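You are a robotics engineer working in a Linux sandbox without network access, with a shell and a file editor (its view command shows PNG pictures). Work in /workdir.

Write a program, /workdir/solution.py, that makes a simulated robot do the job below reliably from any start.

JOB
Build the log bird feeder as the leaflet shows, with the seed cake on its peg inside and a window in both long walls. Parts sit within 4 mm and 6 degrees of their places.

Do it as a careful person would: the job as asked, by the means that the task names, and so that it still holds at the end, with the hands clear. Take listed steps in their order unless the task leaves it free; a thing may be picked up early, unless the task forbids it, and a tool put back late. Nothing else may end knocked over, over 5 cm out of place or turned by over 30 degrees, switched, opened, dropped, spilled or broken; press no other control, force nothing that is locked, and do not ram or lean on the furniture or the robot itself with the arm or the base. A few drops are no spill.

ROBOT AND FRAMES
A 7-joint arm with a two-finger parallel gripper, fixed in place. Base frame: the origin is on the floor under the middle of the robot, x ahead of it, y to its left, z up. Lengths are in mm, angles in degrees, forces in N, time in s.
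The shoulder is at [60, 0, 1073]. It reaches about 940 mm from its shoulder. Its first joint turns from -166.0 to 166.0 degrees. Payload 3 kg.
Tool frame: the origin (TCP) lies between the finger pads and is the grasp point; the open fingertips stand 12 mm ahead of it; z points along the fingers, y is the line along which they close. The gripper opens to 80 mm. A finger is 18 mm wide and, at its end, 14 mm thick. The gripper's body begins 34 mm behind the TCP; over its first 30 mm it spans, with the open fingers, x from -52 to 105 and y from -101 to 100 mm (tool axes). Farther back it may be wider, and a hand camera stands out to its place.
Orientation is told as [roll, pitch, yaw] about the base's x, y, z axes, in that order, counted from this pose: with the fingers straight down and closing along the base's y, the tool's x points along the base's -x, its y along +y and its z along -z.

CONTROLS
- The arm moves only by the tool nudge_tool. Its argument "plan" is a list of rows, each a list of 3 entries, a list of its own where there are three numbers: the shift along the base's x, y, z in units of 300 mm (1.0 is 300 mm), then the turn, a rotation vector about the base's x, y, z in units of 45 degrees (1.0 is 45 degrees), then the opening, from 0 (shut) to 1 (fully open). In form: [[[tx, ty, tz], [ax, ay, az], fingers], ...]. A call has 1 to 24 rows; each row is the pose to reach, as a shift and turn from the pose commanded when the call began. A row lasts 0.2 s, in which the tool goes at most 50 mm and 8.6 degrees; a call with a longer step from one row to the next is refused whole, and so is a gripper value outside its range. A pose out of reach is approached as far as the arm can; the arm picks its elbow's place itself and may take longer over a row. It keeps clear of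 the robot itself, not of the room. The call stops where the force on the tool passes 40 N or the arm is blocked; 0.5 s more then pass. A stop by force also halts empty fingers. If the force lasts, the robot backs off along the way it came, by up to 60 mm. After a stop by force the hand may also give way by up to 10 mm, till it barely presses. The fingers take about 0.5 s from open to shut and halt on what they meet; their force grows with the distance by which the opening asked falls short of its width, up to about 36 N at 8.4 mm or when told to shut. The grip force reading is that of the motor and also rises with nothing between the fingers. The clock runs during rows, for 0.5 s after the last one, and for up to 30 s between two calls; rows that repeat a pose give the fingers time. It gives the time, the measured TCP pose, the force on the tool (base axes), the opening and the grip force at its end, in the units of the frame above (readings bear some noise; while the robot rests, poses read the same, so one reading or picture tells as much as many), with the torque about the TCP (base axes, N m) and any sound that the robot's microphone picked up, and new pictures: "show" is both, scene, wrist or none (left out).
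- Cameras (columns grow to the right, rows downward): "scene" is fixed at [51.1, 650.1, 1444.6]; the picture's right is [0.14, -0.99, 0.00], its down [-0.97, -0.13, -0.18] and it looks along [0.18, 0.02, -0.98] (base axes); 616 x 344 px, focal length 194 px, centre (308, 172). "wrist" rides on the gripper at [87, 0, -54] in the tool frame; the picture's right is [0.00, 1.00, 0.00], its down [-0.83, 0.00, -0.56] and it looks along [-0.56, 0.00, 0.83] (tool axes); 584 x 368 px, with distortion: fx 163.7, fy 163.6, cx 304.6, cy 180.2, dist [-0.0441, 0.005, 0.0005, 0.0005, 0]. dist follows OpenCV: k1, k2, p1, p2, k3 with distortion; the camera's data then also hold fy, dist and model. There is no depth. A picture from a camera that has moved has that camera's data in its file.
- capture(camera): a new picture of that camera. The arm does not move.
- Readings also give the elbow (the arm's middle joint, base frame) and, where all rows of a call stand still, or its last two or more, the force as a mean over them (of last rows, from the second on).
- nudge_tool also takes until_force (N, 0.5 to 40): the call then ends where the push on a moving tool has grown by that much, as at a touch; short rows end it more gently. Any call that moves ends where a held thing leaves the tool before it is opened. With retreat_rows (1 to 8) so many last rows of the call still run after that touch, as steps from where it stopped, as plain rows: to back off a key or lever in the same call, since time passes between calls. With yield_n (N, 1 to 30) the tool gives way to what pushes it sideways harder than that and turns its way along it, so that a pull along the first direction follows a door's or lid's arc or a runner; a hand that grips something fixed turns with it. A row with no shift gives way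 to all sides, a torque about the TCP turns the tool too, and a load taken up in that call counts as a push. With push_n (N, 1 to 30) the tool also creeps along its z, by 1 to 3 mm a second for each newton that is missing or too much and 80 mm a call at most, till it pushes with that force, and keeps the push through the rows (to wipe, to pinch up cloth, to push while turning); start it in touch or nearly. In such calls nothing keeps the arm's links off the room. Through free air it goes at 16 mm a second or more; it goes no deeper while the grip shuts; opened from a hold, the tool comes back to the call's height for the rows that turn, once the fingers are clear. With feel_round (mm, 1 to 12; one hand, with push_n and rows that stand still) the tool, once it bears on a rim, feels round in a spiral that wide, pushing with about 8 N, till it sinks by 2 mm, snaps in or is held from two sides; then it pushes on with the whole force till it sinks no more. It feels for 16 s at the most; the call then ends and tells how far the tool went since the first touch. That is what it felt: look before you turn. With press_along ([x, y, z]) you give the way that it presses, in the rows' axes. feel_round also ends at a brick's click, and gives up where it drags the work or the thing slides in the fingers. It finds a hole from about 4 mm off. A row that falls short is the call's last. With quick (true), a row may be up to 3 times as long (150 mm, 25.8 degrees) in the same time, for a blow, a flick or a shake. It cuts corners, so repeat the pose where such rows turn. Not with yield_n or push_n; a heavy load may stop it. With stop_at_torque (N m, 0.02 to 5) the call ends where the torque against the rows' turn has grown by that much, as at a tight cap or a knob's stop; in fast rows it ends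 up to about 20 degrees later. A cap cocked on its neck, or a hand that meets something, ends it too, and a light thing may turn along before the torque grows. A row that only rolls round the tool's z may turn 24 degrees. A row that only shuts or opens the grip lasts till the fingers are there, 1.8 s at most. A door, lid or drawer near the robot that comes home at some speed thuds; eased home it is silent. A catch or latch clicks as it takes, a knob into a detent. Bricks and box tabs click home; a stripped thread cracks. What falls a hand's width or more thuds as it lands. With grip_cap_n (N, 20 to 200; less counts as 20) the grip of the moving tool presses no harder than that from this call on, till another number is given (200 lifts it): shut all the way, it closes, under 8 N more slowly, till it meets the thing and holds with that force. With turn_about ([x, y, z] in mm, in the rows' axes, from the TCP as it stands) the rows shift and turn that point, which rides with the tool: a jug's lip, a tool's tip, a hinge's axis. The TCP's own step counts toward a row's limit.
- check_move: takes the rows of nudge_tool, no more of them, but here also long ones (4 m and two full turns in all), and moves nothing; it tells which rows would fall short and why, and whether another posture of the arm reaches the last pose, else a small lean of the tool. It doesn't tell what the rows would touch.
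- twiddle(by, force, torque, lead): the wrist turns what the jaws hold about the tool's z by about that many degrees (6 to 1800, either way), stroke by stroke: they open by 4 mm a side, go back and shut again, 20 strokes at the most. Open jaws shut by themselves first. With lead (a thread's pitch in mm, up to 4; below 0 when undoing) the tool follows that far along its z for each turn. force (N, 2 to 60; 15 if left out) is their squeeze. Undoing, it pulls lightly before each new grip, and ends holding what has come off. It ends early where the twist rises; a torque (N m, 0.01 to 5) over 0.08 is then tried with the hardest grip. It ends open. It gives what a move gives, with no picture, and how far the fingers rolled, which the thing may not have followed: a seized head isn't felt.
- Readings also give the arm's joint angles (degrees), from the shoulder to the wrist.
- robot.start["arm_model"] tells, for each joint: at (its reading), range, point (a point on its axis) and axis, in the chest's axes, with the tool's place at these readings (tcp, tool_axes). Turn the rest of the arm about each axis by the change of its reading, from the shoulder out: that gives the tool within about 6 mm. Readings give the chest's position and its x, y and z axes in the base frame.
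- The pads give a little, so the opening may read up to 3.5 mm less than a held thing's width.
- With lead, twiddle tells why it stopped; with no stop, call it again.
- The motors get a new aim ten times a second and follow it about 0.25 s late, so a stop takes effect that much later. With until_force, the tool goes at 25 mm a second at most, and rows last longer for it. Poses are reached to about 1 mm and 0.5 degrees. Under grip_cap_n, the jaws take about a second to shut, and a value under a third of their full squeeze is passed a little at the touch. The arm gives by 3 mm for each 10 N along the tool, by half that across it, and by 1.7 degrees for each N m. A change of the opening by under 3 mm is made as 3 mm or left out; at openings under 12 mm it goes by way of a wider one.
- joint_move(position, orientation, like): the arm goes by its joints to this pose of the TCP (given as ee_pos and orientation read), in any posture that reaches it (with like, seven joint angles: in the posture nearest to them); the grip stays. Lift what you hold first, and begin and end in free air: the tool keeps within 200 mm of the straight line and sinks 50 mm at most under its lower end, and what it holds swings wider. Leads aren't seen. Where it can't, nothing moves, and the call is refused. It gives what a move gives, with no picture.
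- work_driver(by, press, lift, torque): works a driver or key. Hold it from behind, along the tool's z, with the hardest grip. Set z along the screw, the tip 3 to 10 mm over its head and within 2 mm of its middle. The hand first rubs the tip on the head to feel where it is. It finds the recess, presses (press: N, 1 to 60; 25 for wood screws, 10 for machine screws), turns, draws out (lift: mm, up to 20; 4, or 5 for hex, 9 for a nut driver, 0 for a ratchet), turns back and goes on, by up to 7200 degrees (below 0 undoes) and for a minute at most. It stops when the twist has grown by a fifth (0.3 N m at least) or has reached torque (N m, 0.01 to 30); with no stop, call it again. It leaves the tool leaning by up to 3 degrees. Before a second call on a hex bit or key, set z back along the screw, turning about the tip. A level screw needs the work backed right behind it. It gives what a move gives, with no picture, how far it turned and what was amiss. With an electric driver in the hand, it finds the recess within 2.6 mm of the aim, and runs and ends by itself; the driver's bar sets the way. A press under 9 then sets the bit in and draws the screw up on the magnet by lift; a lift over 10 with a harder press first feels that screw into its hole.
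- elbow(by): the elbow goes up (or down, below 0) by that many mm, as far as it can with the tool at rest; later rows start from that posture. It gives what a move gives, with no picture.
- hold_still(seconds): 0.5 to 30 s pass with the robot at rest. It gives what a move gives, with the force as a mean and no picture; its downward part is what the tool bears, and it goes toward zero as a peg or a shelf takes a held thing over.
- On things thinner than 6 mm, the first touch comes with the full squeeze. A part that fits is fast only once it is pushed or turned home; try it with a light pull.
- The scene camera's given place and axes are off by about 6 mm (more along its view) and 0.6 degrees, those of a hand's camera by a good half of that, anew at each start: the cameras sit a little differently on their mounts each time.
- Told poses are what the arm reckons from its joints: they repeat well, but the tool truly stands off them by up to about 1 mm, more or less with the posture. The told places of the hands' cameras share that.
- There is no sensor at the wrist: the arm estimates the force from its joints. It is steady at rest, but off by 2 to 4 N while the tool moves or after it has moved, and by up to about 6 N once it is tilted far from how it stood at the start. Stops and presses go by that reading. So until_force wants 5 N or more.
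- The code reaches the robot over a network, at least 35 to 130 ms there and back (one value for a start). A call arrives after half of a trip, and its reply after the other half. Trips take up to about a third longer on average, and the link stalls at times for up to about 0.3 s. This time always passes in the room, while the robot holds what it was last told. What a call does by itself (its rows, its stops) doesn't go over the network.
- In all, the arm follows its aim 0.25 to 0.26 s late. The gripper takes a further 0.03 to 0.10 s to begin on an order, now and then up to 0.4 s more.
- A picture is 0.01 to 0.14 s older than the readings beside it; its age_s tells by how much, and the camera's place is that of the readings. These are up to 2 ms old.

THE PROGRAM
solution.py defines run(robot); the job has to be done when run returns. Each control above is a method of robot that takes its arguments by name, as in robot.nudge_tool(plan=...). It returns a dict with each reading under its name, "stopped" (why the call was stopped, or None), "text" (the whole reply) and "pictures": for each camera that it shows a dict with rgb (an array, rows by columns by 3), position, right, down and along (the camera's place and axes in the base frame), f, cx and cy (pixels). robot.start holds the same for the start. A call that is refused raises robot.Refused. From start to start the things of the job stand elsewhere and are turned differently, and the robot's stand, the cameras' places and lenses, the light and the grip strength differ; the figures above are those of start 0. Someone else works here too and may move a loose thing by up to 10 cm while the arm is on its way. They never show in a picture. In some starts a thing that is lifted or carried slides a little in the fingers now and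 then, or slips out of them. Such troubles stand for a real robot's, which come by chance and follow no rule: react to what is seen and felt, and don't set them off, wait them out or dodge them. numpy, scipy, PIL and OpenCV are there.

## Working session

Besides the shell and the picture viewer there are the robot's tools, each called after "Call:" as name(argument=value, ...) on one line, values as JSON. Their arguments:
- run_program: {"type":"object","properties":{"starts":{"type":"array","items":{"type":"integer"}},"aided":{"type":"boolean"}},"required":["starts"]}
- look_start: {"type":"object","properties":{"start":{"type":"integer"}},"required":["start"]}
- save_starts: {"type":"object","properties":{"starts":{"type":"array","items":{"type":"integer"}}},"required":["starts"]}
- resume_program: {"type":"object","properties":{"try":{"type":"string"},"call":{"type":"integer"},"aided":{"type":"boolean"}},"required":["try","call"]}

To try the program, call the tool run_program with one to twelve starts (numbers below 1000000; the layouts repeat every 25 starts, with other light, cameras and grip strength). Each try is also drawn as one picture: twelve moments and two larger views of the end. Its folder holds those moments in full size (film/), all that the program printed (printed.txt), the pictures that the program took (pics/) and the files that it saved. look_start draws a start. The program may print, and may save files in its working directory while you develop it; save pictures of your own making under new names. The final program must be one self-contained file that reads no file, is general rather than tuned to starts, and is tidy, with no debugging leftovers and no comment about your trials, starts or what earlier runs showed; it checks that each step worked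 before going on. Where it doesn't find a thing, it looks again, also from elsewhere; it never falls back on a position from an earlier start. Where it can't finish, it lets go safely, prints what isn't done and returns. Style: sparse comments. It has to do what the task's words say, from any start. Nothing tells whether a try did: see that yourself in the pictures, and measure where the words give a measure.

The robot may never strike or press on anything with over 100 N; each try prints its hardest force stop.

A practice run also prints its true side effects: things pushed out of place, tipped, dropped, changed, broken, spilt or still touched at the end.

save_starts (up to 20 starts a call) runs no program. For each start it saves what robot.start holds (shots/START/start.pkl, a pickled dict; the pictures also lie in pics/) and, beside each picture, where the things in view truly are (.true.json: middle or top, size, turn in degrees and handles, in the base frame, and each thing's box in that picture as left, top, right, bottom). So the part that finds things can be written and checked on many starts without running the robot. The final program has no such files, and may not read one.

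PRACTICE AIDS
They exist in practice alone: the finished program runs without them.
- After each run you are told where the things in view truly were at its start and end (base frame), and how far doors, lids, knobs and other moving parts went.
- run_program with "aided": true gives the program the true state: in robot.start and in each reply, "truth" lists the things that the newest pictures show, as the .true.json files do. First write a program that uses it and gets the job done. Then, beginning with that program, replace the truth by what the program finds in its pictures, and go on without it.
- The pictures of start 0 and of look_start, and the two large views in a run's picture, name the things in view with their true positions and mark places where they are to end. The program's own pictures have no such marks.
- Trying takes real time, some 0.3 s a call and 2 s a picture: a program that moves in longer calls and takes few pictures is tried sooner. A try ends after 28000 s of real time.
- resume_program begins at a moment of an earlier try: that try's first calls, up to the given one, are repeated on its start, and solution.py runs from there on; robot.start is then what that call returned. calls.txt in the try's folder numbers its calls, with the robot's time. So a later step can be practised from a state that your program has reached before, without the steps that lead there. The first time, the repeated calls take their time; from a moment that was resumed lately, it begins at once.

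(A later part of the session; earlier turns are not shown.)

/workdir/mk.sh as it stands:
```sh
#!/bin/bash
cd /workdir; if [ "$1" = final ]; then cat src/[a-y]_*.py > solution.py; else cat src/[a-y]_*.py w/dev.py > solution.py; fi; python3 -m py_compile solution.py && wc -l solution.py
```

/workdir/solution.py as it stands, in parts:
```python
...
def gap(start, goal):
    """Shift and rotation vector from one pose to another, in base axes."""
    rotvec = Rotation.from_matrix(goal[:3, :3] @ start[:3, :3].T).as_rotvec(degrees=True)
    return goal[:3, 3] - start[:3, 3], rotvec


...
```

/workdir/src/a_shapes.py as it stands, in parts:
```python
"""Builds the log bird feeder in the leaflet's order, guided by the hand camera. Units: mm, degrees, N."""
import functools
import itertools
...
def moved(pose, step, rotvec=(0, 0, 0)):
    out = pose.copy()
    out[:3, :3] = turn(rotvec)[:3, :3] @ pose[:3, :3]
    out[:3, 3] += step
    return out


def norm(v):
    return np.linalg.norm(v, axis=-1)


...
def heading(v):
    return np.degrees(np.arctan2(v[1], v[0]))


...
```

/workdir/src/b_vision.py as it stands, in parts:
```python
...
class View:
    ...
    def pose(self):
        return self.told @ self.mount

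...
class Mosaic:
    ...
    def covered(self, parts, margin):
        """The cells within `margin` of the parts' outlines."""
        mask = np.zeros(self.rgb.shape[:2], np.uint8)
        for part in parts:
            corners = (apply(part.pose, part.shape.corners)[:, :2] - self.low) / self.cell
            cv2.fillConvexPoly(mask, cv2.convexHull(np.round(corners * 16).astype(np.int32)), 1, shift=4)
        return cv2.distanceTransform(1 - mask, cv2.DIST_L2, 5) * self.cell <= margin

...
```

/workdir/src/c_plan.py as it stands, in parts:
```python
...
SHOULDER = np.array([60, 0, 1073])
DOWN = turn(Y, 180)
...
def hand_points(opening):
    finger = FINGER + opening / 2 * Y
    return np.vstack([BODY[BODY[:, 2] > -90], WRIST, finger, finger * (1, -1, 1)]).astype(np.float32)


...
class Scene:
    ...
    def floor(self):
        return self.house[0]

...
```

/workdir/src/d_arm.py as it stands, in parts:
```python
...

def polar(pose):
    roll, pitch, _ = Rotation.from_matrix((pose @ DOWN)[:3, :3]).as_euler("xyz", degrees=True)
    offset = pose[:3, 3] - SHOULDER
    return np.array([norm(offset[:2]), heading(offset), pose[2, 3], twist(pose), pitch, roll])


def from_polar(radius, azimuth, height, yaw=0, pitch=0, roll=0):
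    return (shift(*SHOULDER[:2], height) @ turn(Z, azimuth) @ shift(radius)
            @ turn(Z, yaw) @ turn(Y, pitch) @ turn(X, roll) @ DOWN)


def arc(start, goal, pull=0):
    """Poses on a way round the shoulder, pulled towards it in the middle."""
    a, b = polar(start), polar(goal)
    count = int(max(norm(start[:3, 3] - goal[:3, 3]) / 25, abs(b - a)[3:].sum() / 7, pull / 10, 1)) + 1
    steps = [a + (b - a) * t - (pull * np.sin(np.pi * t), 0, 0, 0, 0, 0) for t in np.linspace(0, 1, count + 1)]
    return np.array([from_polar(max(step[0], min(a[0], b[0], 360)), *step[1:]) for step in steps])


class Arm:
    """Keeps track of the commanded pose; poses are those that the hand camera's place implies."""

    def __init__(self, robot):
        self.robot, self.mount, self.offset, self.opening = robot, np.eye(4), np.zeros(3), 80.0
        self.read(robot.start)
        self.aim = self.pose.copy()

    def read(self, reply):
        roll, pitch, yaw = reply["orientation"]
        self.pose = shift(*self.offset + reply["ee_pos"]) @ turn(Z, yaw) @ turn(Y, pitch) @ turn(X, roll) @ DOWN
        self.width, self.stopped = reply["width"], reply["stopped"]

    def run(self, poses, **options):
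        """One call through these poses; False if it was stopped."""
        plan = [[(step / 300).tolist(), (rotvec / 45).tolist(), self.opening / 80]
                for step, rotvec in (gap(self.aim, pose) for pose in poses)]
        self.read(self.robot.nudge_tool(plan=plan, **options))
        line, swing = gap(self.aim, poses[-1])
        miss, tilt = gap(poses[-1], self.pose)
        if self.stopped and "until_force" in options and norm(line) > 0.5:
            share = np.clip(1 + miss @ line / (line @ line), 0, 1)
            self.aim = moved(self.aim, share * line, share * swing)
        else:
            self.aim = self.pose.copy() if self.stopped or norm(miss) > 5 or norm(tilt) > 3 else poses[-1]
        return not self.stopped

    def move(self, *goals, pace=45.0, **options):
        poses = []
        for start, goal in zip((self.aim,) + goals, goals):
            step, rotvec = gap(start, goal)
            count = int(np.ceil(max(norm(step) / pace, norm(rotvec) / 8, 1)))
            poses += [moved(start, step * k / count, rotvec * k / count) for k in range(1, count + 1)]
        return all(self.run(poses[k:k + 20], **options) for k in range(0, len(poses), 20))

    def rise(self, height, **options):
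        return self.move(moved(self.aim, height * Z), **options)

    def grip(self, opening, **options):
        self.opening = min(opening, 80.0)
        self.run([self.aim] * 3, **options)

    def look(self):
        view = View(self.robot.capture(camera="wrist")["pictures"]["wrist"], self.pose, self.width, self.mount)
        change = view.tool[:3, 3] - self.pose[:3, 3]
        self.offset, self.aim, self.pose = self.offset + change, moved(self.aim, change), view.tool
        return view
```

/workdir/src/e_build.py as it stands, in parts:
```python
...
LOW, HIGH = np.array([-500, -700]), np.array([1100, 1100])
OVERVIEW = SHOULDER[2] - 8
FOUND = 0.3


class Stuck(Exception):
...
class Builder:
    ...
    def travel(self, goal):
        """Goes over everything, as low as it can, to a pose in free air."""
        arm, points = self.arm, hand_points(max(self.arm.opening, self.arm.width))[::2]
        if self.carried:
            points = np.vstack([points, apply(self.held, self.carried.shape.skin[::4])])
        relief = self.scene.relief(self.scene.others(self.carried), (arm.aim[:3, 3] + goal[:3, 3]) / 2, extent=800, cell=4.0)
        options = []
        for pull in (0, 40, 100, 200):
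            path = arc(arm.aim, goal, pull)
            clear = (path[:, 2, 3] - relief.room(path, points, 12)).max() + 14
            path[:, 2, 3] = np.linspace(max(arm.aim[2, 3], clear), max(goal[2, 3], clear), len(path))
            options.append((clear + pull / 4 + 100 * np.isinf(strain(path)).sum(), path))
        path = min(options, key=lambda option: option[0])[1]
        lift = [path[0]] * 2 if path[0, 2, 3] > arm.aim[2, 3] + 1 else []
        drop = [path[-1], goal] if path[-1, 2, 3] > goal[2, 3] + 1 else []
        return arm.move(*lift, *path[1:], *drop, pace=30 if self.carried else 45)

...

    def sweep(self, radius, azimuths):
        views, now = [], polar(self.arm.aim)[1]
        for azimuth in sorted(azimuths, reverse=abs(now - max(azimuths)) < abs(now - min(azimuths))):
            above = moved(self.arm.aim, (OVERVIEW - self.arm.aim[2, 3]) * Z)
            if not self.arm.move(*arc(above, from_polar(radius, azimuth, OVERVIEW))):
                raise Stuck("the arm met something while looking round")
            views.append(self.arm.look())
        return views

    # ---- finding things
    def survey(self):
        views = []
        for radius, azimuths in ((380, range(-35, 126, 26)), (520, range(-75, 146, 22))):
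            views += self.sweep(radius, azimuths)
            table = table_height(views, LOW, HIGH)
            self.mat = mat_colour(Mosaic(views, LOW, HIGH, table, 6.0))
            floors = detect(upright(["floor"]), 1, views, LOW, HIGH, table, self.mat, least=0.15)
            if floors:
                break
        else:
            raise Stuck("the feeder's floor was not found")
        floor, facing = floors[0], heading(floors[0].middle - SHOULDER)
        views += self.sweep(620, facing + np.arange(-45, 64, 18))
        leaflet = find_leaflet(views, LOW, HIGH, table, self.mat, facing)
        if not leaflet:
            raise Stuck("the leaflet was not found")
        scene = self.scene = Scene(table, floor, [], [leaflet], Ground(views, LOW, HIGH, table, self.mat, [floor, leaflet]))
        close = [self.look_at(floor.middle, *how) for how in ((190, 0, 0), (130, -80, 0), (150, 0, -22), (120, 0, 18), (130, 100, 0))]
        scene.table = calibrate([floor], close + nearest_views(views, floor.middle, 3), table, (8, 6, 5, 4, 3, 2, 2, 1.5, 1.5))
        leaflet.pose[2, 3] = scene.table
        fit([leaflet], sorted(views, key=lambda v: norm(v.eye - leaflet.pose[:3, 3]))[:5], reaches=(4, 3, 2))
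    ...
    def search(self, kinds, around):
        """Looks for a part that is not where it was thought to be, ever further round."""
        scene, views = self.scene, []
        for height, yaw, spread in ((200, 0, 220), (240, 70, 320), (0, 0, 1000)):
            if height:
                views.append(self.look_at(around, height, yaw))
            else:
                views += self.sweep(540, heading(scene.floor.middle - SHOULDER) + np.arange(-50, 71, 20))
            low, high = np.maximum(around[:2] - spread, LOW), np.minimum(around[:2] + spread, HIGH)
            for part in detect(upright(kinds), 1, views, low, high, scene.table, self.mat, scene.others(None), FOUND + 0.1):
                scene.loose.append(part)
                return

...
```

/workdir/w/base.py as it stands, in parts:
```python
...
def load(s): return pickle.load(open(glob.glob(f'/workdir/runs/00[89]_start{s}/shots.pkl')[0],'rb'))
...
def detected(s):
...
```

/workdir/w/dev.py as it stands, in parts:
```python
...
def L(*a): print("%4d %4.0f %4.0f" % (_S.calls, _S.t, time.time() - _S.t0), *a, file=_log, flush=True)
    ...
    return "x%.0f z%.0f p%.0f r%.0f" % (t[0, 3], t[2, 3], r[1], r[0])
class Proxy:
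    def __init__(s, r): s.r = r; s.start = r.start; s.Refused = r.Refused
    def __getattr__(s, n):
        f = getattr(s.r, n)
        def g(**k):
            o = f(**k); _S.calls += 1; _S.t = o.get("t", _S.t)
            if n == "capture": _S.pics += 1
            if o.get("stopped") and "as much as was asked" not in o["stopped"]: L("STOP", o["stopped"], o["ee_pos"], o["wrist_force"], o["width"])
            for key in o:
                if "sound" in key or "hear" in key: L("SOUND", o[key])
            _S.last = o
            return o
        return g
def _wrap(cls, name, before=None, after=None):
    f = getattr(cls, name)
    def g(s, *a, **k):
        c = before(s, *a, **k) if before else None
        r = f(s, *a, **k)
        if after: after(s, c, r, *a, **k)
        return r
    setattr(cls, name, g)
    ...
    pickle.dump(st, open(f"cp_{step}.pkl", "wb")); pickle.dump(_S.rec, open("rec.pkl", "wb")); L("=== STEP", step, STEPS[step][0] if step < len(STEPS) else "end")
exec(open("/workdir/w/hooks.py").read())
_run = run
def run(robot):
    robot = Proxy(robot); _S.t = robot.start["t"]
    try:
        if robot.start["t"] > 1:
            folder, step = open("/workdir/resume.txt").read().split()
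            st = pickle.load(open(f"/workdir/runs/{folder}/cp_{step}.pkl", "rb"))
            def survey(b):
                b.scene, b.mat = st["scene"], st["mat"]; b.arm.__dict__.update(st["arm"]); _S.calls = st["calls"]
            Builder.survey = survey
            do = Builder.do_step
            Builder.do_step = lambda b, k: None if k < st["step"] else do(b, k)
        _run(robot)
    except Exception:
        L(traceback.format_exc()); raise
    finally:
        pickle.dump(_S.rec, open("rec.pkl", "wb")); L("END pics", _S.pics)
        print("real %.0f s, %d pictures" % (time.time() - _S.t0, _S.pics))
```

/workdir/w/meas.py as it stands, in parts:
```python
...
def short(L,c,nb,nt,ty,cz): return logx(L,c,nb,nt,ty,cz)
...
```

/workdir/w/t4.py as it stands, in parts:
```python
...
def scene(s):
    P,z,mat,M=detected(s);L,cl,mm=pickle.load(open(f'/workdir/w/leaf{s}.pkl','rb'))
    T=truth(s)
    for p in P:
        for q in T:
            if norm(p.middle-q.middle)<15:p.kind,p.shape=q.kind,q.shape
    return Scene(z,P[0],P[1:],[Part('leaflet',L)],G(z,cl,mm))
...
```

```bash
cd /workdir; cat runs/015_start6/log.txt
```

```text
start 0.0 [-60.0, 406.2, 1028.1] [0.0, 0.1, 0.0] [74.3, -21.5, 31.4, 144.8, 13.6, 54.5, 95.9] [5.1, -37.0, 1393.0] []
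(380, 100, 1065) 4.0 [-5.8, 374.1, 1065.4] [0.2, -0.2, 99.9] [90.2, -29.9, 9.2, 148.9, 5.4, 60.6, -4.4] [47.0, -87.1, 1387.9] []
(380, 60, 1065) 7.0 [250.1, 328.5, 1064.8] [-0.2, 0.3, 60.2] [67.6, -29.4, -7.1, 148.6, -4.2, 61.0, 3.3] [37.0, -81.8, 1388.1] []
(380, 10, 1065) 10.3 [434.0, 66.6, 1064.9] [0.2, 0.0, 9.8] [38.2, -32.7, -26.2, 148.4, -15.4, 62.5, 13.2] [-3.0, -96.1, 1379.0] []
(380, -35, 1065) 13.5 [370.9, -217.6, 1064.8] [0.2, -0.1, -35.0] [9.1, -38.8, -40.3, 147.7, -26.1, 66.1, 21.9] [-79.1, -75.9, 1359.0] []
jm (620, 0, 1065)[ 680.    0. 1065.] 15.8 [680.8, 1.0, 1065.1] [-0.2, 0.1, 0.1] [13.4, 13.3, -14.4, 102.5, 3.4, 64.8, -2.2] [210.8, 14.9, 1362.0] []
(620, 30, 1065) 19.1 [595.9, 308.7, 1064.9] [0.1, -0.1, 29.9] [28.9, 12.3, 1.1, 103.4, -0.2, 64.2, 0.2] [189.0, 73.0, 1364.0] []
(620, 60, 1065) 22.5 [370.3, 536.8, 1064.9] [-0.2, -0.2, 59.9] [45.1, 13.1, 16.3, 103.0, -4.3, 64.3, 2.9] [148.8, 121.9, 1362.8] []
(620, 90, 1065) 26.0 [59.6, 620.6, 1065.2] [0.4, 0.2, 90.1] [61.4, 14.9, 31.4, 102.4, -8.0, 65.2, 5.2] [94.0, 151.9, 1360.1] []
elbow 26.9 [59.6, 620.6, 1065.2] [0.3, 0.3, 90.1] [61.4, 14.9, 31.4, 102.3, -8.1, 65.4, 5.3] [94.0, 151.9, 1360.1] ['out of reach, approached as far as the arm can']
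t: 26.9
ee_pos: [59.6, 620.6, 1065.2]
orientation: [0.3, 0.3, 90.1]
wrist_force: [0.1, 0.9, -1.4]
torque: [-0.06, -0.12, -0.04]
width: 80.0
finger_force: 0.0
joint angles: [61.4, 14.9, 31.4, 102.3, -8.1, 65.4, 5.3]
elbow: [94.0, 151.9, 1360.1]
out of reach, approached as far as the arm can: row 1
chest position: [0.0, 0.0, 1073.1]
chest axes: [[1.0, 0.0, 0.0], [0.0, 1.0, 0.0], [0.0, 0.0, 1.0]]
(400, 80, 900) 30.0 [130.2, 393.4, 899.8] [0.0, -0.2, 80.1] [53.4, -7.3, 27.6, 156.2, 6.7, 30.3, -5.0] [47.9, 49.0, 1396.1] []
(400, 30, 900, 90) 33.6 [406.2, 200.0, 899.8] [-0.2, 0.0, 119.8] [32.9, -6.6, -3.0, 156.2, -0.7, 30.1, -89.3] [101.1, 21.0, 1396.1] []
(650, 20, 900, -60) 39.7 [670.3, 222.4, 900.1] [0.3, 0.2, -39.8] [39.9, 31.0, -22.1, 103.9, 15.5, 47.9, 50.0] [255.0, 123.0, 1304.9] []
(400, 50, 900, 0) 43.5 [317.6, 306.5, 900.0] [-0.4, -0.1, 50.0] [53.8, -6.5, -4.0, 156.1, -1.7, 30.3, 1.4] [92.0, 33.9, 1396.0] []
(650, 80, 900, 150) 49.2 [173.0, 640.0, 899.2] [0.1, 0.2, -129.7] [62.8, 30.5, 19.0, 104.1, -13.1, 47.4, -142.1] [140.1, 214.7, 1306.2] []
(400, 50, 900, 0) 54.9 [317.1, 306.8, 900.1] [-0.2, 0.3, 50.2] [54.1, -6.4, -4.2, 155.8, -1.3, 30.8, 0.8] [92.0, 34.0, 1396.0] []
(650, 20, 900, -60) 58.7 [671.1, 222.0, 899.1] [0.2, 0.3, -40.2] [39.3, 31.0, -21.5, 103.8, 15.3, 48.0, 50.5] [256.2, 121.1, 1304.1] []
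(400, 50, 900, 0) 62.6 [316.7, 306.5, 900.5] [-0.1, -0.1, 50.1] [53.1, -6.7, -3.2, 156.2, -0.8, 30.3, 0.5] [90.9, 33.1, 1395.9] []
(650, 80, 900, 150) 68.4 [172.5, 640.1, 899.7] [0.2, 0.1, -130.0] [63.7, 30.4, 18.1, 103.9, -12.6, 47.7, -142.1] [138.0, 215.0, 1306.1] []
elbow 69.3 [172.5, 639.9, 899.9] [0.1, 0.1, -130.2] [63.7, 30.3, 18.1, 104.0, -12.4, 47.5, -141.9] [138.0, 215.0, 1306.1] ['out of reach, approached as far as the arm can']
jm (650, 80, 900, 150)[172.9 640.1 900. ] 70.5 [173.2, 640.2, 899.7] [0.2, -0.1, -130.1] [51.5, 33.6, 31.9, 103.2, -22.7, 49.9, -135.8] [171.1, 210.0, 1297.0] []
jm (400, 30, 900, 0)[406.4 200.  900. ] 74.4 [406.6, 200.0, 900.0] [0.0, 0.1, 30.0] [26.8, -6.5, 3.3, 156.0, 0.8, 30.6, -0.6] [99.0, 24.9, 1396.0] []
jm (650, 20, 900, -60)[670.8 222.3 900. ] 76.7 [671.0, 222.5, 900.3] [-0.2, 0.1, -40.1] [52.2, 35.0, -36.3, 102.9, 25.9, 50.9, 44.2] [242.9, 155.9, 1294.1] []
(650, 20, 900, -60) 77.8 [670.9, 222.4, 900.3] [0.3, -0.1, -40.1] [52.2, 34.8, -36.1, 103.4, 26.1, 50.0, 43.9] [242.0, 156.2, 1295.0] []
```

```bash
cd /workdir; python3 - <<'EOF'
import pickle,numpy as np
for s in range(25):
    d=pickle.load(open(f'/workdir/shots/{s}/start.pkl','rb'))
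    p=np.array(d['ee_pos'])-[60,0,0]
    print(s,d['joint angles'],'r %.0f az %.0f z %.0f'%(np.hypot(*p[:2]),np.degrees(np.arctan2(p[1],p[0])),p[2]), d['chest position'], np.round(d['arm_model']['point'][0]))
EOF
cat w/t4.py
```

```text
0 [106.3, -16.6, 6.6, 149.7, 2.6, 46.8, 110.8] r 414 az 113 z 990 [-0.1, 0.1, 1072.9] [60.  0.  0.]
1 [-1.3, -16.8, -1.7, 139.3, -0.6, 57.5, -2.6] r 444 az -3 z 1056 [0.1, -0.0, 1073.1] [60.  0.  0.]
2 [28.7, -19.7, 1.7, 139.9, 0.7, 59.9, 30.0] r 433 az 31 z 1070 [-0.1, 0.1, 1073.0] [60.  0.  0.]
3 [33.3, -1.0, 0.4, 133.1, 0.0, 47.9, 33.7] r 505 az 34 z 987 [-0.1, -0.0, 1072.8] [60.  0.  0.]
4 [48.3, -3.0, 2.3, 134.0, 0.2, 49.0, 50.6] r 498 az 51 z 996 [0.1, -0.1, 1072.8] [60.  0.  0.]
5 [48.6, -17.3, 0.2, 138.7, 0.0, 58.5, 48.7] r 444 az 49 z 1063 [0.1, 0.1, 1072.9] [60.  0.  0.]
6 [74.3, -21.5, 31.4, 144.8, 13.6, 54.5, 95.9] r 424 az 106 z 1028 [0.0, 0.0, 1073.1] [60.  0.  0.]
7 [41.8, -19.3, 0.8, 137.1, 0.3, 62.2, 42.4] r 439 az 43 z 1086 [-0.1, -0.0, 1073.0] [60.  0.  0.]
8 [10.5, -18.2, 0.6, 140.7, 0.2, 57.5, 11.1] r 436 az 11 z 1055 [-0.1, 0.1, 1073.1] [60.  0.  0.]
9 [56.5, -1.6, 0.1, 126.3, -0.1, 55.2, 56.7] r 525 az 57 z 1033 [-0.0, 0.1, 1072.9] [60.  0.  0.]
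10 [74.8, -5.9, 0.0, 137.5, 0.0, 48.4, 74.8] r 479 az 75 z 995 [0.1, 0.1, 1073.0] [60.  0.  0.]
11 [61.9, -11.6, 0.7, 141.7, 0.2, 50.0, 62.6] r 452 az 63 z 1008 [0.1, 0.0, 1073.1] [60.  0.  0.]
12 [6.8, -7.8, 0.4, 131.7, 0.1, 56.1, 7.3] r 491 az 7 z 1044 [-0.0, 0.0, 1072.9] [60.  0.  0.]
13 [59.0, -10.6, 0.5, 141.9, 0.1, 48.6, 59.4] r 454 az 60 z 1000 [0.2, 0.1, 1073.0] [60.  0.  0.]
14 [6.3, -16.0, -22.0, 146.8, -7.9, 48.4, -9.6] r 427 az -16 z 997 [-0.1, -0.1, 1073.1] [60.  0.  0.]
15 [54.4, -10.8, 51.6, 136.5, 11.0, 50.8, 98.5] r 480 az 107 z 1006 [0.1, 0.0, 1073.1] [60.  0.  0.]
16 [53.1, -21.3, 41.4, 140.6, 16.6, 56.8, 83.2] r 442 az 96 z 1039 [0.1, 0.2, 1072.9] [60.  0.  0.]
17 [54.5, -7.3, 0.6, 127.9, 0.1, 59.4, 55.1] r 502 az 55 z 1066 [0.1, -0.0, 1072.9] [60.  0.  0.]
18 [84.7, -15.0, 26.2, 147.4, 9.1, 46.5, 103.9] r 428 az 111 z 985 [-0.0, -0.1, 1073.1] [60.  0.  0.]
19 [49.3, -18.9, 0.1, 137.0, 0.0, 61.9, 49.4] r 441 az 49 z 1084 [0.1, -0.1, 1073.1] [60.  0.  0.]
20 [47.8, -18.3, 0.0, 137.2, 0.1, 61.0, 47.8] r 444 az 48 z 1079 [0.0, 0.0, 1072.9] [60.  0.  0.]
21 [59.1, -2.7, 0.4, 123.9, 0.0, 58.8, 59.4] r 527 az 60 z 1057 [0.0, -0.1, 1072.9] [60.  0.  0.]
22 [72.2, -14.9, 0.3, 144.0, 0.1, 51.0, 72.4] r 436 az 73 z 1015 [0.0, 0.2, 1073.1] [60.  0.  0.]
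23 [-2.4, -11.9, -5.7, 130.9, -1.3, 60.8, -7.2] r 480 az -8 z 1078 [-0.1, -0.0, 1073.2] [60.  0.  0.]
24 [54.5, -2.2, 0.4, 126.1, 0.0, 56.2, 54.9] r 523 az 55 z 1040 [0.0, -0.1, 1072.9] [60.  0.  0.]
from base import *
import sys
class G(Ground):
    def __init__(s,z,cl,mat):
        s.clutter,s.mat=cl,mat;m=s.mosaic=Mosaic.__new__(Mosaic);m.low=np.array((-300.,-500));m.cell=6.
        x,y=np.meshgrid(np.arange(-300,1100,6.),np.arange(-500,1100,6.));m.points=np.dstack([x,y,x*0+z]);m.rgb=np.zeros(x.shape+(3,))
def desc(g):
    t=g.tool;r=Rotation.from_matrix((t@DOWN)[:3,:3]).as_euler('xyz',degrees=True)
    return '%s c%.0f x%.0f z%.0f p%.0f r%.0f'%(g.part.kind[:7],g.cost,t[0,3],t[2,3],r[1],r[0])
def scene(s):
    P,z,mat,M=detected(s);L,cl,mm=pickle.load(open(f'/workdir/w/leaf{s}.pkl','rb'))
    T=truth(s)
    for p in P:
        for q in T:
            if norm(p.middle-q.middle)<15:p.kind,p.shape=q.kind,q.shape
    return Scene(z,P[0],P[1:],[Part('leaflet',L)],G(z,cl,mm))
if __name__=='__main__':
  for s in map(int,sys.argv[1:]):
    sc=scene(s);t=time.time();out=[]
    for k,(kind,slots,_) in enumerate(STEPS):
        slots=list(slots);n=0
        while slots and n<8:
            n+=1
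            c=[p for p in sc.loose if p.kind==kind]
            if not c: out.append('NONE '+kind);break
            gs=[sc.grasp(p,sc.others(p),slots) for p in c]
            if all(g.tool is None for g in gs): gs=[sc.next_grasp(p,slots) for p in c]
            g=min(gs,key=lambda g:g.cost+norm(g.part.middle-sc.floor.middle)/80)
            if g.tool is None: out.append('!!!NOGRASP '+kind);sc.loose.remove(c[0]);slots.pop();continue
            e=sc.endangered(k,g.part);why='far'
            if e:
                g2=sc.next_grasp(e);why='room'
                if g2.tool is None: out.append('!!stuck '+e.kind);e=None
                else: g=g2
            t0=g.tool
            if abs(t0[1,2])>.01 and g.part.kind!='cake':
                gg=grips(g.part.kind)[1];m=(abs(gg[:,1,2])<1e-6)&(norm(gg[:,:3,3]-t0[:3,3])<1e-3);t0=gg[m][norm(gg[m][:,:3,0]-t0[:3,0]).argmin()]
            seat=sc.seat_for(g.part,inv(t0),slots) if g.part.kind==kind and not e else None
            if seat:
                if g.cost>7: out.append('('+desc(g)+')')
                g.part.pose=sc.floor.pose@slots.pop(seat[0])@seat[1];sc.loose.remove(g.part);sc.house.append(g.part)
            else:
                p=sc.free_spot(g.part,inv(t0),k)
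                out.append(f'[{k} {why} '+desc(g)+(' d%.0f]'%norm(p[:2,3]-g.part.pose[:2,3]) if p is not None else ' !!!NOSPOT]'))
                if p is not None:g.part.pose=p
                else: break
        if n>=8: out.append('!!!LOOP')
    print(s,round(time.time()-t),*out,flush=True)
```

```bash
cd /workdir
python3 - <<'EOF'
import re
p='/workdir/src/d_arm.py'; s=open(p).read()
s=s.replace('''class Arm:
''','''def upright_posture(pose):
    """Roughly the joint angles that reach the pose with the elbow on top."""
    radius, azimuth, height, yaw = polar(pose)[:4]
    upper, fore, wrist = 326.6, 392.8, np.array([radius - 88, height + 207 - SHOULDER[2]])
    angle = lambda a, b, opposite: np.degrees(np.arccos(np.clip((a * a + b * b - opposite ** 2) / (2 * a * b), -1, 1)))
    lean, bend = 75.4 - heading(wrist) - angle(upper, norm(wrist), fore), 206.8 - angle(upper, fore, norm(wrist))
    return [float(a) for a in (azimuth, lean, 0, bend, 0, 180 - lean - bend, -yaw)]


class Arm:
''')
s=s.replace('''        self.width, self.stopped = reply["width"], reply["stopped"]
''','''        self.width, self.stopped, self.swivel = reply["width"], reply["stopped"], abs(reply["joint angles"][2])
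''')
s=s.replace('''        """One call through these poses; False if it was stopped."""''','''        """One call through these poses; False if it was stopped or fell short."""''')
s=s.replace('''        if self.stopped and "until_force" in options and norm(line) > 0.5:
            share = np.clip(1 + miss @ line / (line @ line), 0, 1)
            self.aim = moved(self.aim, share * line, share * swing)
        else:
            self.aim = self.pose.copy() if self.stopped or norm(miss) > 5 or norm(tilt) > 3 else poses[-1]
        return not self.stopped
''','''        arrived = not self.stopped and norm(miss) < 5 and norm(tilt) < 3
        if self.stopped and "until_force" in options and norm(line) > 0.5:
            share = np.clip(1 + miss @ line / (line @ line), 0, 1)
            self.aim = moved(self.aim, share * line, share * swing)
        else:
            self.aim = poses[-1] if arrived else self.pose.copy()
        return arrived
''')
s=s.replace('''    def grip(self''','''    def straighten(self):
        """Brings the elbow back on top, high over the table."""
        self.rise(OVERVIEW - self.aim[2, 3])
        angles = Rotation.from_matrix((self.aim @ DOWN)[:3, :3]).as_euler("xyz", degrees=True)
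        with contextlib.suppress(self.robot.Refused):
            self.read(self.robot.joint_move(position=(self.aim[:3, 3] - self.offset).tolist(), orientation=angles.tolist(),
                                            like=upright_posture(self.aim)))
            self.aim = self.pose.copy()

    def grip(self''')
s=s.replace('''def polar(pose):''','''OVERVIEW = SHOULDER[2] - 8


def polar(pose):''')
open(p,'w').write(s)
p='/workdir/src/a_shapes.py'; s=open(p).read()
s=s.replace("import functools","import contextlib\nimport functools")
open(p,'w').write(s)
p='/workdir/src/b_vision.py'; s=open(p).read()
s=s.replace("cv2.DIST_L2, 5) * self.cell <= margin","cv2.DIST_L2, 5) <= margin / self.cell")
open(p,'w').write(s)
p='/workdir/src/e_build.py'; s=open(p).read()
s=s.replace("OVERVIEW = SHOULDER[2] - 8\n","")
s=s.replace('''        arm, points = self.arm, hand_points(max(self.arm.opening, self.arm.width))[::2]
''','''        arm, points = self.arm, hand_points(max(self.arm.opening, self.arm.width))[::2]
        if arm.swivel > 50:
            arm.straighten()
''')
s=s.replace('''    def sweep(self, radius, azimuths):
        views, now = [], polar(self.arm.aim)[1]
        for azimuth in sorted(azimuths, reverse=abs(now - max(azimuths)) < abs(now - min(azimuths))):
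            above = moved(self.arm.aim, (OVERVIEW - self.arm.aim[2, 3]) * Z)
            if not self.arm.move(*arc(above, from_polar(radius, azimuth, OVERVIEW))):
                raise Stuck("the arm met something while looking round")
            views.append(self.arm.look())
        return views
''','''    def swing(self, radius, azimuth):
        arm = self.arm
        for _ in range(2):
            if arm.move(*arc(moved(arm.aim, (OVERVIEW - arm.aim[2, 3]) * Z), from_polar(radius, azimuth, OVERVIEW))):
                return
            arm.straighten()
        raise Stuck("the arm could not look round")

    def sweep(self, radius, azimuths):
        views, now = [], polar(self.arm.aim)[1]
        for azimuth in sorted(azimuths, reverse=abs(now - max(azimuths)) < abs(now - min(azimuths))):
            self.swing(radius, azimuth)
            views.append(self.arm.look())
        return views
''')
s=s.replace('''        views += self.sweep(620, facing''','''        self.swing(400, facing + 9)
        self.arm.straighten()
        views += self.sweep(620, facing''')
open(p,'w').write(s)
EOF
cat >> w/hooks.py <<'EOF'
_wrap(Arm, "straighten", lambda a: _S.last["joint angles"], lambda a, c, r: L("  straighten", c, _S.last["joint angles"]))
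_wrap(Builder, "travel", None, lambda b, c, r, g: r or L("  TRAVEL FAILED", polar(g), polar(b.arm.pose), _S.last["text"][-400:]))
EOF
./mk.sh
```

```text
1381 solution.py
```

Call:
run_program(starts=[6])

```text
start 6: the program ran to its end; ended at 8 s after 6 calls; force stops 0; side effects: none; picture: runs/016_start6/film.png
truly, at the start (base frame, mm): 
truly, at the end (base frame, mm): 
Not finished: the arm could not look round
real 10 s, 0 pictures
```

```bash
cd /workdir; cat runs/016_start6/log.txt | cut -c1-200 | head -150
```

```text
   2    5    7   straighten [152.1, -31.9, -33.0, 146.1, -18.9, 62.7, 48.9] [152.1, -31.9, -33.0, 146.1, -18.9, 62.7, 48.9]
   4    8   10   straighten [163.8, -37.1, -41.9, 146.0, -26.3, 65.8, 44.9] [163.7, -37.1, -41.8, 146.0, -26.3, 65.8, 45.0]
   4    8   10 END pics 0
```

```bash
cd /workdir; cat runs/016_start6/calls.txt; cat src/[a-y]_*.py > solution.py; cat >> solution.py <<'EOF'

def run(robot):
    np.set_printoptions(precision=1, suppress=True, linewidth=200)
    out = open("log.txt", "w")
    a = Arm(robot)
    def P(tag, o): print(tag, o["t"], o["ee_pos"], o["orientation"], o["joint angles"], o["elbow"], [(k,o[k]) for k in o if "reach" in k], file=out, flush=True)
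    def go(*p, n=20):
        poses = arc(a.aim, from_polar(*p))
        for k in range(0, len(poses), n):
            plan = [[(s / 300).tolist(), (r / 45).tolist(), 1] for s, r in (gap(a.aim, q) for q in poses[k:k + n])]
            o = robot.nudge_tool(plan=plan); a.read(o); a.aim = a.pose.copy()
            P(str(p), o)
    def jm(g):
        print(upright_posture(g), file=out)
        try:
            o = robot.joint_move(position=g[:3, 3].tolist(), orientation=Rotation.from_matrix((g @ DOWN)[:3, :3]).as_euler("xyz", degrees=True).tolist(), like=upright_posture(g))
            a.read(o); a.aim = a.pose.copy(); P("jm " + str(g[:3, 3]), o)
        except robot.Refused as e: print("REF", e, file=out)
    P("start", robot.start)
    go(380, 121, 1065, n=3)
    jm(a.aim)
    go(420, 100, 1065, n=3)
    jm(a.aim)
    go(420, 50, 1065)
    jm(a.aim)
    go(420, 121, 1065, n=3)
EOF
```

```text
1 4.5 s nudge_tool
2 5.3 s nudge_tool
3 6.8 s nudge_tool
4 7.6 s nudge_tool
```

Call:
run_program(starts=[6])

```text
start 6: the program crashed; ended at 7 s after 6 calls; force stops 0; side effects: none; picture: runs/017_start6/film.png
truly, at the start (base frame, mm): 
truly, at the end (base frame, mm): 
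Traceback (most recent call last):
  File "solution.py", line 1338, in run
    go(380, 121, 1065, n=3)
    ~~^^^^^^^^^^^^^^^^^^^^^
  File "solution.py", line 1329, in go
    o = robot.nudge_tool(plan=plan); a.read(o); a.aim = a.pose.copy()
Refused: row 1 steps farther than a row can; nothing moved
```

```bash
cd /workdir; cat runs/017_start6/log.txt | cut -c1-300 | head -150
```

```text
start 0.0 [-60.0, 406.2, 1028.1] [0.0, 0.1, 0.0] [74.3, -21.5, 31.4, 144.8, 13.6, 54.5, 95.9] [5.1, -37.0, 1393.0] []
(380, 121, 1065) 1.2 [-71.3, 397.1, 1033.2] [0.0, 0.0, 15.2] [83.4, -21.7, 24.2, 145.5, 10.7, 54.9, 84.7] [21.0, -43.1, 1393.9] []
(380, 121, 1065) 2.4 [-86.6, 382.3, 1039.5] [0.2, -0.1, 37.9] [99.6, -22.4, 11.0, 146.7, 5.1, 55.2, 69.0] [52.0, -47.8, 1396.1] []
(380, 121, 1065) 4.0 [-102.0, 368.3, 1045.9] [-0.3, 0.1, 60.5] [121.9, -23.8, -7.8, 146.9, -3.8, 57.1, 56.4] [97.0, -39.1, 1395.0] []
(380, 121, 1065) 5.9 [-115.0, 352.2, 1053.6] [0.2, 0.2, 83.0] [151.1, -30.8, -32.8, 147.2, -18.3, 60.7, 48.3] [170.9, -9.9, 1380.0] []
(380, 121, 1065) 7.3 [-122.3, 344.3, 1056.6] [-0.2, 0.0, 94.7] [164.2, -36.6, -42.7, 146.8, -26.7, 64.6, 45.2] [209.8, 15.9, 1363.0] [('out of reach, approached as far as the arm can', "row 2 (row 2: the arm would meet the robot's body; short by 4.0 mm and 4.0 degrees)")]
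```

```bash
cd /workdir/w; cat > q.py <<'EOF'
from base import *
for s in range(25):
    if s==4: continue
    P,z,mat,M=detected(s)
    az=np.array([heading(p.middle-SHOULDER) for p in P]); r=np.array([norm((p.middle-SHOULDER)[:2]) for p in P])
    L,cl,mm=pickle.load(open(f'/workdir/w/leaf{s}.pkl','rb'))
    print(s,'z %.0f floor az %.0f r %.0f | az %.0f..%.0f (r %.0f, %.0f) r %.0f..%.0f  maxd %.0f leaflet az %.0f r %.0f'%(z,az[0],r[0],az.min(),az.max(),r[az.argmin()],r[az.argmax()],r.min(),r.max(),max(norm(p.middle-P[0].middle) for p in P),heading(L[:3,3]-SHOULDER),norm((L[:3,3]-SHOULDER)[:2])))
EOF
OMP_NUM_THREADS=1 python3 q.py
```

```text
0 z 738 floor az 55 r 609 | az 14..101 (r 517, 690) r 380..824  maxd 510 leaflet az 57 r 766
1 z 742 floor az -9 r 565 | az -44..38 (r 607, 614) r 361..803  maxd 500 leaflet az -3 r 752
2 z 742 floor az 52 r 512 | az 6..97 (r 567, 647) r 362..789  maxd 476 leaflet az 43 r 761
3 z 741 floor az 15 r 488 | az -14..81 (r 591, 432) r 350..887  maxd 555 leaflet az 33 r 735
5 z 733 floor az 57 r 569 | az 21..101 (r 476, 727) r 375..822  maxd 505 leaflet az 58 r 768
6 z 739 floor az 52 r 414 | az 9..98 (r 433, 666) r 414..815  maxd 530 leaflet az 52 r 787
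7 z 741 floor az 55 r 570 | az 10..109 (r 542, 827) r 410..866  maxd 671 leaflet az 52 r 762
8 z 741 floor az 38 r 468 | az 9..87 (r 480, 662) r 468..826  maxd 571 leaflet az 47 r 823
9 z 735 floor az 47 r 646 | az 20..92 (r 868, 694) r 378..868  maxd 516 leaflet az 43 r 813
10 z 743 floor az 41 r 546 | az -4..95 (r 581, 525) r 330..701  maxd 487 leaflet az 40 r 706
11 z 746 floor az 43 r 569 | az 4..94 (r 639, 513) r 400..773  maxd 469 leaflet az 48 r 773
12 z 733 floor az 19 r 564 | az -13..80 (r 710, 406) r 363..806  maxd 511 leaflet az 27 r 717
13 z 743 floor az 38 r 622 | az -6..93 (r 595, 625) r 345..784  maxd 571 leaflet az 48 r 760
14 z 739 floor az 1 r 617 | az -34..47 (r 672, 696) r 455..878  maxd 514 leaflet az -3 r 810
15 z 743 floor az 55 r 564 | az 16..112 (r 572, 805) r 311..805  maxd 691 leaflet az 45 r 704
16 z 745 floor az 44 r 477 | az 5..98 (r 611, 608) r 451..798  maxd 538 leaflet az 39 r 774
17 z 740 floor az 48 r 586 | az 6..97 (r 600, 651) r 354..770  maxd 515 leaflet az 44 r 768
18 z 746 floor az 55 r 641 | az 11..99 (r 506, 747) r 366..826  maxd 525 leaflet az 57 r 795
19 z 733 floor az 45 r 644 | az 5..83 (r 652, 670) r 484..848  maxd 496 leaflet az 49 r 884
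20 z 735 floor az 38 r 527 | az 1..93 (r 593, 468) r 351..800  maxd 481 leaflet az 42 r 748
21 z 735 floor az 46 r 620 | az 4..99 (r 645, 793) r 468..853  maxd 656 leaflet az 43 r 865
22 z 740 floor az 15 r 554 | az -12..73 (r 746, 498) r 358..861  maxd 543 leaflet az 34 r 668
23 z 739 floor az 14 r 473 | az -26..63 (r 291, 641) r 291..873  maxd 489 leaflet az 11 r 674
24 z 739 floor az 40 r 538 | az 6..87 (r 500, 567) r 363..864  maxd 507 leaflet az 45 r 774
```

```bash
cd /workdir
python3 - <<'EOF'
p='/workdir/src/e_build.py'; s=open(p).read()
s=s.replace("((380, range(-35, 126, 26)), (520, range(-75, 146, 22)))","((400, range(-30, 91, 24)), (560, range(-75, 102, 22)))")
s=s.replace("self.sweep(620, facing + np.arange(-45, 64, 18))","self.sweep(620, np.linspace(facing - 45, min(facing + 63, 104), 7))")
s=s.replace("self.sweep(540, heading(scene.floor.middle - SHOULDER) + np.arange(-50, 71, 20))","self.sweep(540, np.linspace(facing - 50, min(facing + 70, 100), 7))")
s=s.replace("        scene, views = self.scene, []\n","        scene, views, facing = self.scene, [], heading(self.scene.floor.middle - SHOULDER)\n")
open(p,'w').write(s)
EOF
./mk.sh
```

```text
1381 solution.py
```

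Call:
run_program(starts=[6])

```text
start 6: the program crashed; ended at 95 s after 43 calls; force stops 0; side effects: none; picture: runs/018_start6/film.png
truly, at the start (base frame, mm): 
truly, at the end (base frame, mm): 
real 177 s, 19 pictures
Traceback (most recent call last):
  File "solution.py", line 1376, in run
    _run(robot)
    ~~~~^^^^^^^
  File "solution.py", line 1315, in run
    builder.survey()
    ~~~~~~~~~~~~~~^^
  File "solution.py", line 1350, in g
    r = f(s, *a, **k)
  File "solution.py", line 1097, in survey
    views.append(self.look_at(part.middle, 150))
                 ~~~~~~~~~~~~^^^^^^^^^^^^^^^^^^
  File "solution.py", line 1049, in look_at
    self.travel(pose)
    ~~~~~~~~~~~^^^^^^
  File "solution.py", line 1350, in g
    r = f(s, *a, **k)
  File "solution.py", line 1024, in travel
    arm.straighten()
    ~~~~~~~~~~~~~~^^
  File "solution.py", line 1349, in g
    c = before(s, *a, **k) if before else None
        ~~~~~~^^^^^^^^^^^^
  File "<string>", line 19, in <lambda>
KeyError: 'joint angles'
```

```bash
cd /workdir; cat runs/018_start6/log.txt | cut -c1-200 | head -150
```

```text
  16   29   49   straighten [68.2, -25.7, -7.0, 145.6, -3.8, 60.0, 3.5] [59.4, -25.4, 1.2, 145.6, 0.5, 59.9, -0.5]
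  43   95  177 Traceback (most recent call last):
  File "solution.py", line 1376, in run
    _run(robot)
    ~~~~^^^^^^^
  File "solution.py", line 1315, in run
    builder.survey()
    ~~~~~~~~~~~~~~^^
  File "solution.py", line 1350, in g
    r = f(s, *a, **k)
  File "solution.py", line 1097, in survey
    views.append(self.look_at(part.middle, 150))
                 ~~~~~~~~~~~~^^^^^^^^^^^^^^^^^^
  File "solution.py", line 1049, in look_at
    self.travel(pose)
    ~~~~~~~~~~~^^^^^^
  File "solution.py", line 1350, in g
    r = f(s, *a, **k)
  File "solution.py", line 1024, in travel
    arm.straighten()
    ~~~~~~~~~~~~~~^^
  File "solution.py", line 1349, in g
    c = before(s, *a, **k) if before else None
        ~~~~~~^^^^^^^^^^^^
  File "<string>", line 19, in <lambda>
KeyError: 'joint angles'

  43   95  177 END pics 19
```

```bash
cd /workdir; python3 - <<'EOF'
p='/workdir/w/dev.py'; s=open(p).read()
s=s.replace('''            _S.last = o
''','''            if n != "capture": _S.last = o
            _S.replies.append((n, k, strip(o)))
''')
s=s.replace('''class Proxy:''','''def strip(o): return {**o, "pictures": {c: {**p, "rgb": None} for c, p in o.get("pictures", {}).items()}}
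class Proxy:''')
s=s.replace('tag="")','tag="", replies=[])')
s=s.replace('''        pickle.dump(_S.rec, open("rec.pkl", "wb")); L("END''','''        pickle.dump((strip(robot.start), _S.replies), open("replies.pkl", "wb")); pickle.dump(_S.rec, open("rec.pkl", "wb")); L("END''')
open(p,'w').write(s)
p='/workdir/w/hooks.py'; s=open(p).read()
s+='''_wrap(Builder, "look_at", None, lambda b, c, r, *a: L("  look", polar(b.arm.pose).round(), np.round(_S.last["joint angles"])))
'''
open(p,'w').write(s)
EOF
cat > w/replay.py <<'EOF'
"""replay.py FOLDER [ncalls]: runs the current dev solution against a run's recorded replies."""
import sys,pickle,glob,os,cv2,runpy,cProfile,pstats
folder=glob.glob(f'/workdir/runs/{sys.argv[1]}*')[0]; most=int(sys.argv[2]) if len(sys.argv)>2 else 1e9
start,replies=pickle.load(open(folder+'/replies.pkl','rb'))
pics=[f for f in sorted(glob.glob(folder+'/pics/*_wrist.png'),key=lambda f:int(os.path.basename(f).split('_')[0]))][1:]
class End(BaseException): pass
class R:
    Refused=type('Refused',(Exception,),{}); start=start; n=0; k=0
    def __getattr__(s,name):
        def f(**k):
            if s.n>=min(len(replies),most) or replies[s.n][0]!=name: raise End(s.n,name)
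            o=replies[s.n][2]; s.n+=1
            if name=='capture': o['pictures']['wrist']['rgb']=cv2.imread(pics[s.k])[:,:,::-1].copy(); s.k+=1
            return o
        return f
os.makedirs('/tmp/rp',exist_ok=True); os.chdir('/tmp/rp')
pr=cProfile.Profile(); pr.enable()
try: runpy.run_path('/workdir/solution.py')['run'](R())
except End as e: print('end',e)
pr.disable(); pstats.Stats(pr).sort_stats('cumtime').print_stats(45)
EOF
./mk.sh
```

```text
1383 solution.py
```

Call:
run_program(starts=[6])

```text
start 6: the program ran to its end; ended at 175 s after 87 calls; force stops 0; side effects: bf cake broken; picture: runs/019_start6/film.png
truly, at the start (base frame, mm): 
truly, at the end (base frame, mm): 
Not finished: no cake was found
real 345 s, 38 pictures
```

```bash
cd /workdir; cat runs/019_start6/log.txt | cut -c1-250 | head -150
```

```text
  16   29   58   straighten [67.9, -25.7, -6.8, 145.7, -3.4, 59.7, 2.9] [58.9, -25.4, 1.5, 145.7, 1.0, 59.6, -0.7]
  32   60  119   look [452.  52. 930.  -0.   0.  -0.] [ 48.  -3.   4. 146.  -0.  37.   0.]
  34   63  125   look [421.  46. 870. -75.   0.  -0.] [ 43.   2.   3. 152.   0.  26.  75.]
  36   67  135   look [393.  52. 894.   0. -22.  -0.] [ 50.  -6.  -8. 167. -40.  -4.  30.]
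  38   69  140   look [488.  52. 841.   0.  18.  -0.] [ 79.  23. -28. 126.  13.  53.  -9.]
  40   73  147   look [408.  57. 869.  95.   0.  -0.] [ 75.   0. -18. 155.   0.  25. -94.]
  43  100  202   look [472.   9. 889.  -0.  -0.   0.] [ 58.   8. -47. 143.  11.  32.  -8.]
  45  102  207   look [698.  17. 890.  -0.   0.  -0.] [ 43.  43. -32.  90.  26.  55. -14.]
  47  105  211   look [661.  35. 890.   0.   0.  -0.] [ 61.  36. -29. 100.  21.  50. -13.]
  49  108  216   look [718.  54. 889.  -0.   0.  -1.] [ 71.  44. -22.  84.  17.  56.  -9.]
  51  110  221   look [752.  71. 890.  -0.   0.  -0.] [ 82.  50. -16.  71.  14.  61.  -6.]
  53  112  225   look [583.  79. 890.  -0.  -0.  -0.] [ 95.  21. -16. 120.   8.  40.  -6.]
  55  115  230   look [794.  86. 889.   0.   0.  -0.] [ 91.  62. -10.  47.   9.  71.  -3.]
  57  117  235   look [705.  98. 890.  -0.  -0.  -1.] [105.  39.  -8.  88.   6.  52.  -3.]
  59  119  239   look [780. 107. 889.  -0.   0.  -0.] [110.  57.  -5.  57.   4.  66.  -2.]
  59  119  255 survey z 739.70 [ 0.89 -0.19  1.02 -0.07  0.07 -0.09] floor [315.97 324.22 756.95] -131.8 roof ha:74 roof ha:73 cake:58 ridge:86 perch:78 notch-d:81 notch-u:72 notch-d:70 notch-u:69 gable:67 gable:64 short l:69 short l:68 short l:68 sh
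  59  119  255 === STEP 0 cake
  59  119  256 pick cake [484. 270. 751.] c1.8 x0 z20 p-0 r0 open 72
  62  144  283   there True cake 0.62 [ 0.34 -0.37 -0.   -0.    0.   -0.75]
  65  149  290   grip 28.8 25.6
  67  151  296   PICK FAILED 72.0
  67  151  297 pick cake [485. 269. 751.] c1.8 x0 z20 p-0 r0 open 72
  69  153  301   there False cake 0.62 [0. 0. 0. 0. 0. 0.]
  69  153  301   SEARCH ['cake'] [484.69 269.2  751.45]
  71  155  305   look [543.  32. 939.   0.   0.  -0.] [ 71.  12. -39. 127.  11.  44.  -8.]
  73  157  312   look [518.  37. 980.  66.   0.  -0.] [ 68.   2. -31. 131.   1.  47. -67.]
  87  175  345   searched short log [160.88 533.52 751.7 ] 0.5187722491049194
  87  175  345   PICK FAILED 80.0
  87  175  345 END pics 38
```

View /workdir/runs/019_start6/film.png

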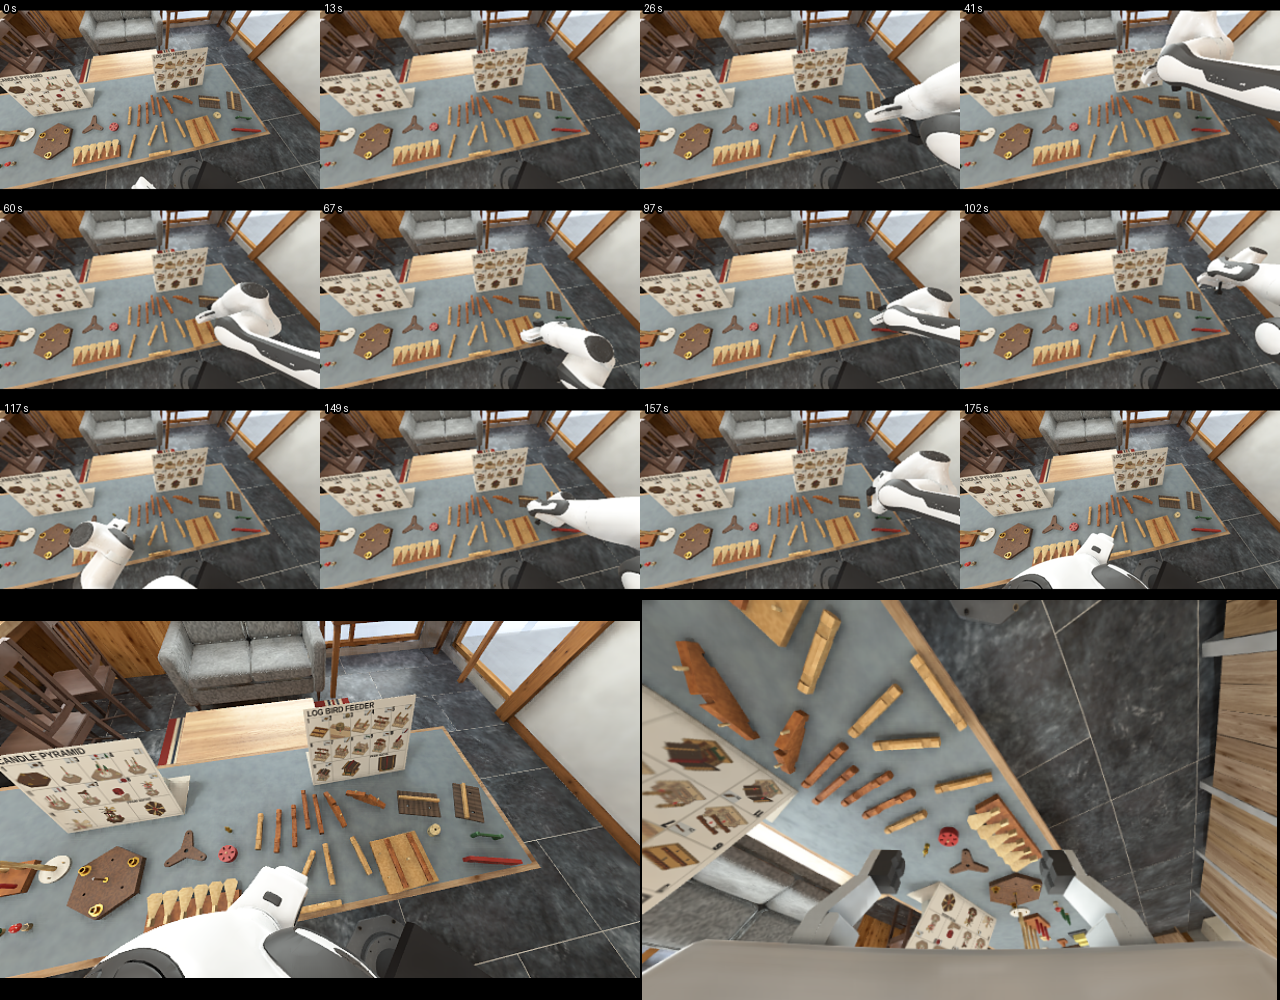

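```bash
cd /workdir; cp solution.py /tmp/dev.py; cat src/[a-y]_*.py > solution.py; cat >> solution.py <<'EOF'

def run(robot):
    a = Arm(robot)
    for w in (53, 50, 47):
        o = robot.nudge_tool(plan=[[[0,0,0],[0,0,0],w/80]]*4)
        print(w, o["width"], o["finger_force"], o["wrist_force"])
    o = robot.nudge_tool(plan=[[[0,0,k*10/300],[0,0,0],47/80] for k in range(1,5)], show="wrist")
    print(o["width"], o["finger_force"], o["wrist_force"])
    o = robot.nudge_tool(plan=[[[0,0,0],[0,0,0],47/80]]*20, show="wrist")
    print(o["width"], o["finger_force"], o["wrist_force"])
    o = robot.nudge_tool(plan=[[[0,0,-k*10/300],[0,0,0],47/80] for k in range(1,5)])
    o = robot.nudge_tool(plan=[[[0,0,0],[0,0,0],60/80]]*3)
    o = robot.nudge_tool(plan=[[[0,0,k*10/300],[0,0,0],60/80] for k in range(1,5)], show="wrist")
EOF
```

```text
(no output)
```

Call:
resume_program(try="019_start6", call=64)

```text
start 6: the program ran to its end; ended at 162 s after 8 calls; force stops 0; side effects: none; picture: runs/020_start6/film.png
truly, at the start (base frame, mm): 
truly, at the end (base frame, mm): 
53 53.1 0.1 [0.8, 0.3, 0.0]
50 49.9 0.1 [0.7, 0.3, 0.0]
47 46.1 1.4 [0.7, -0.4, 0.5]
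46.1 1.5 [1.3, -0.1, -1.7]
46.1 1.6 [2.1, -0.5, -1.1]
```

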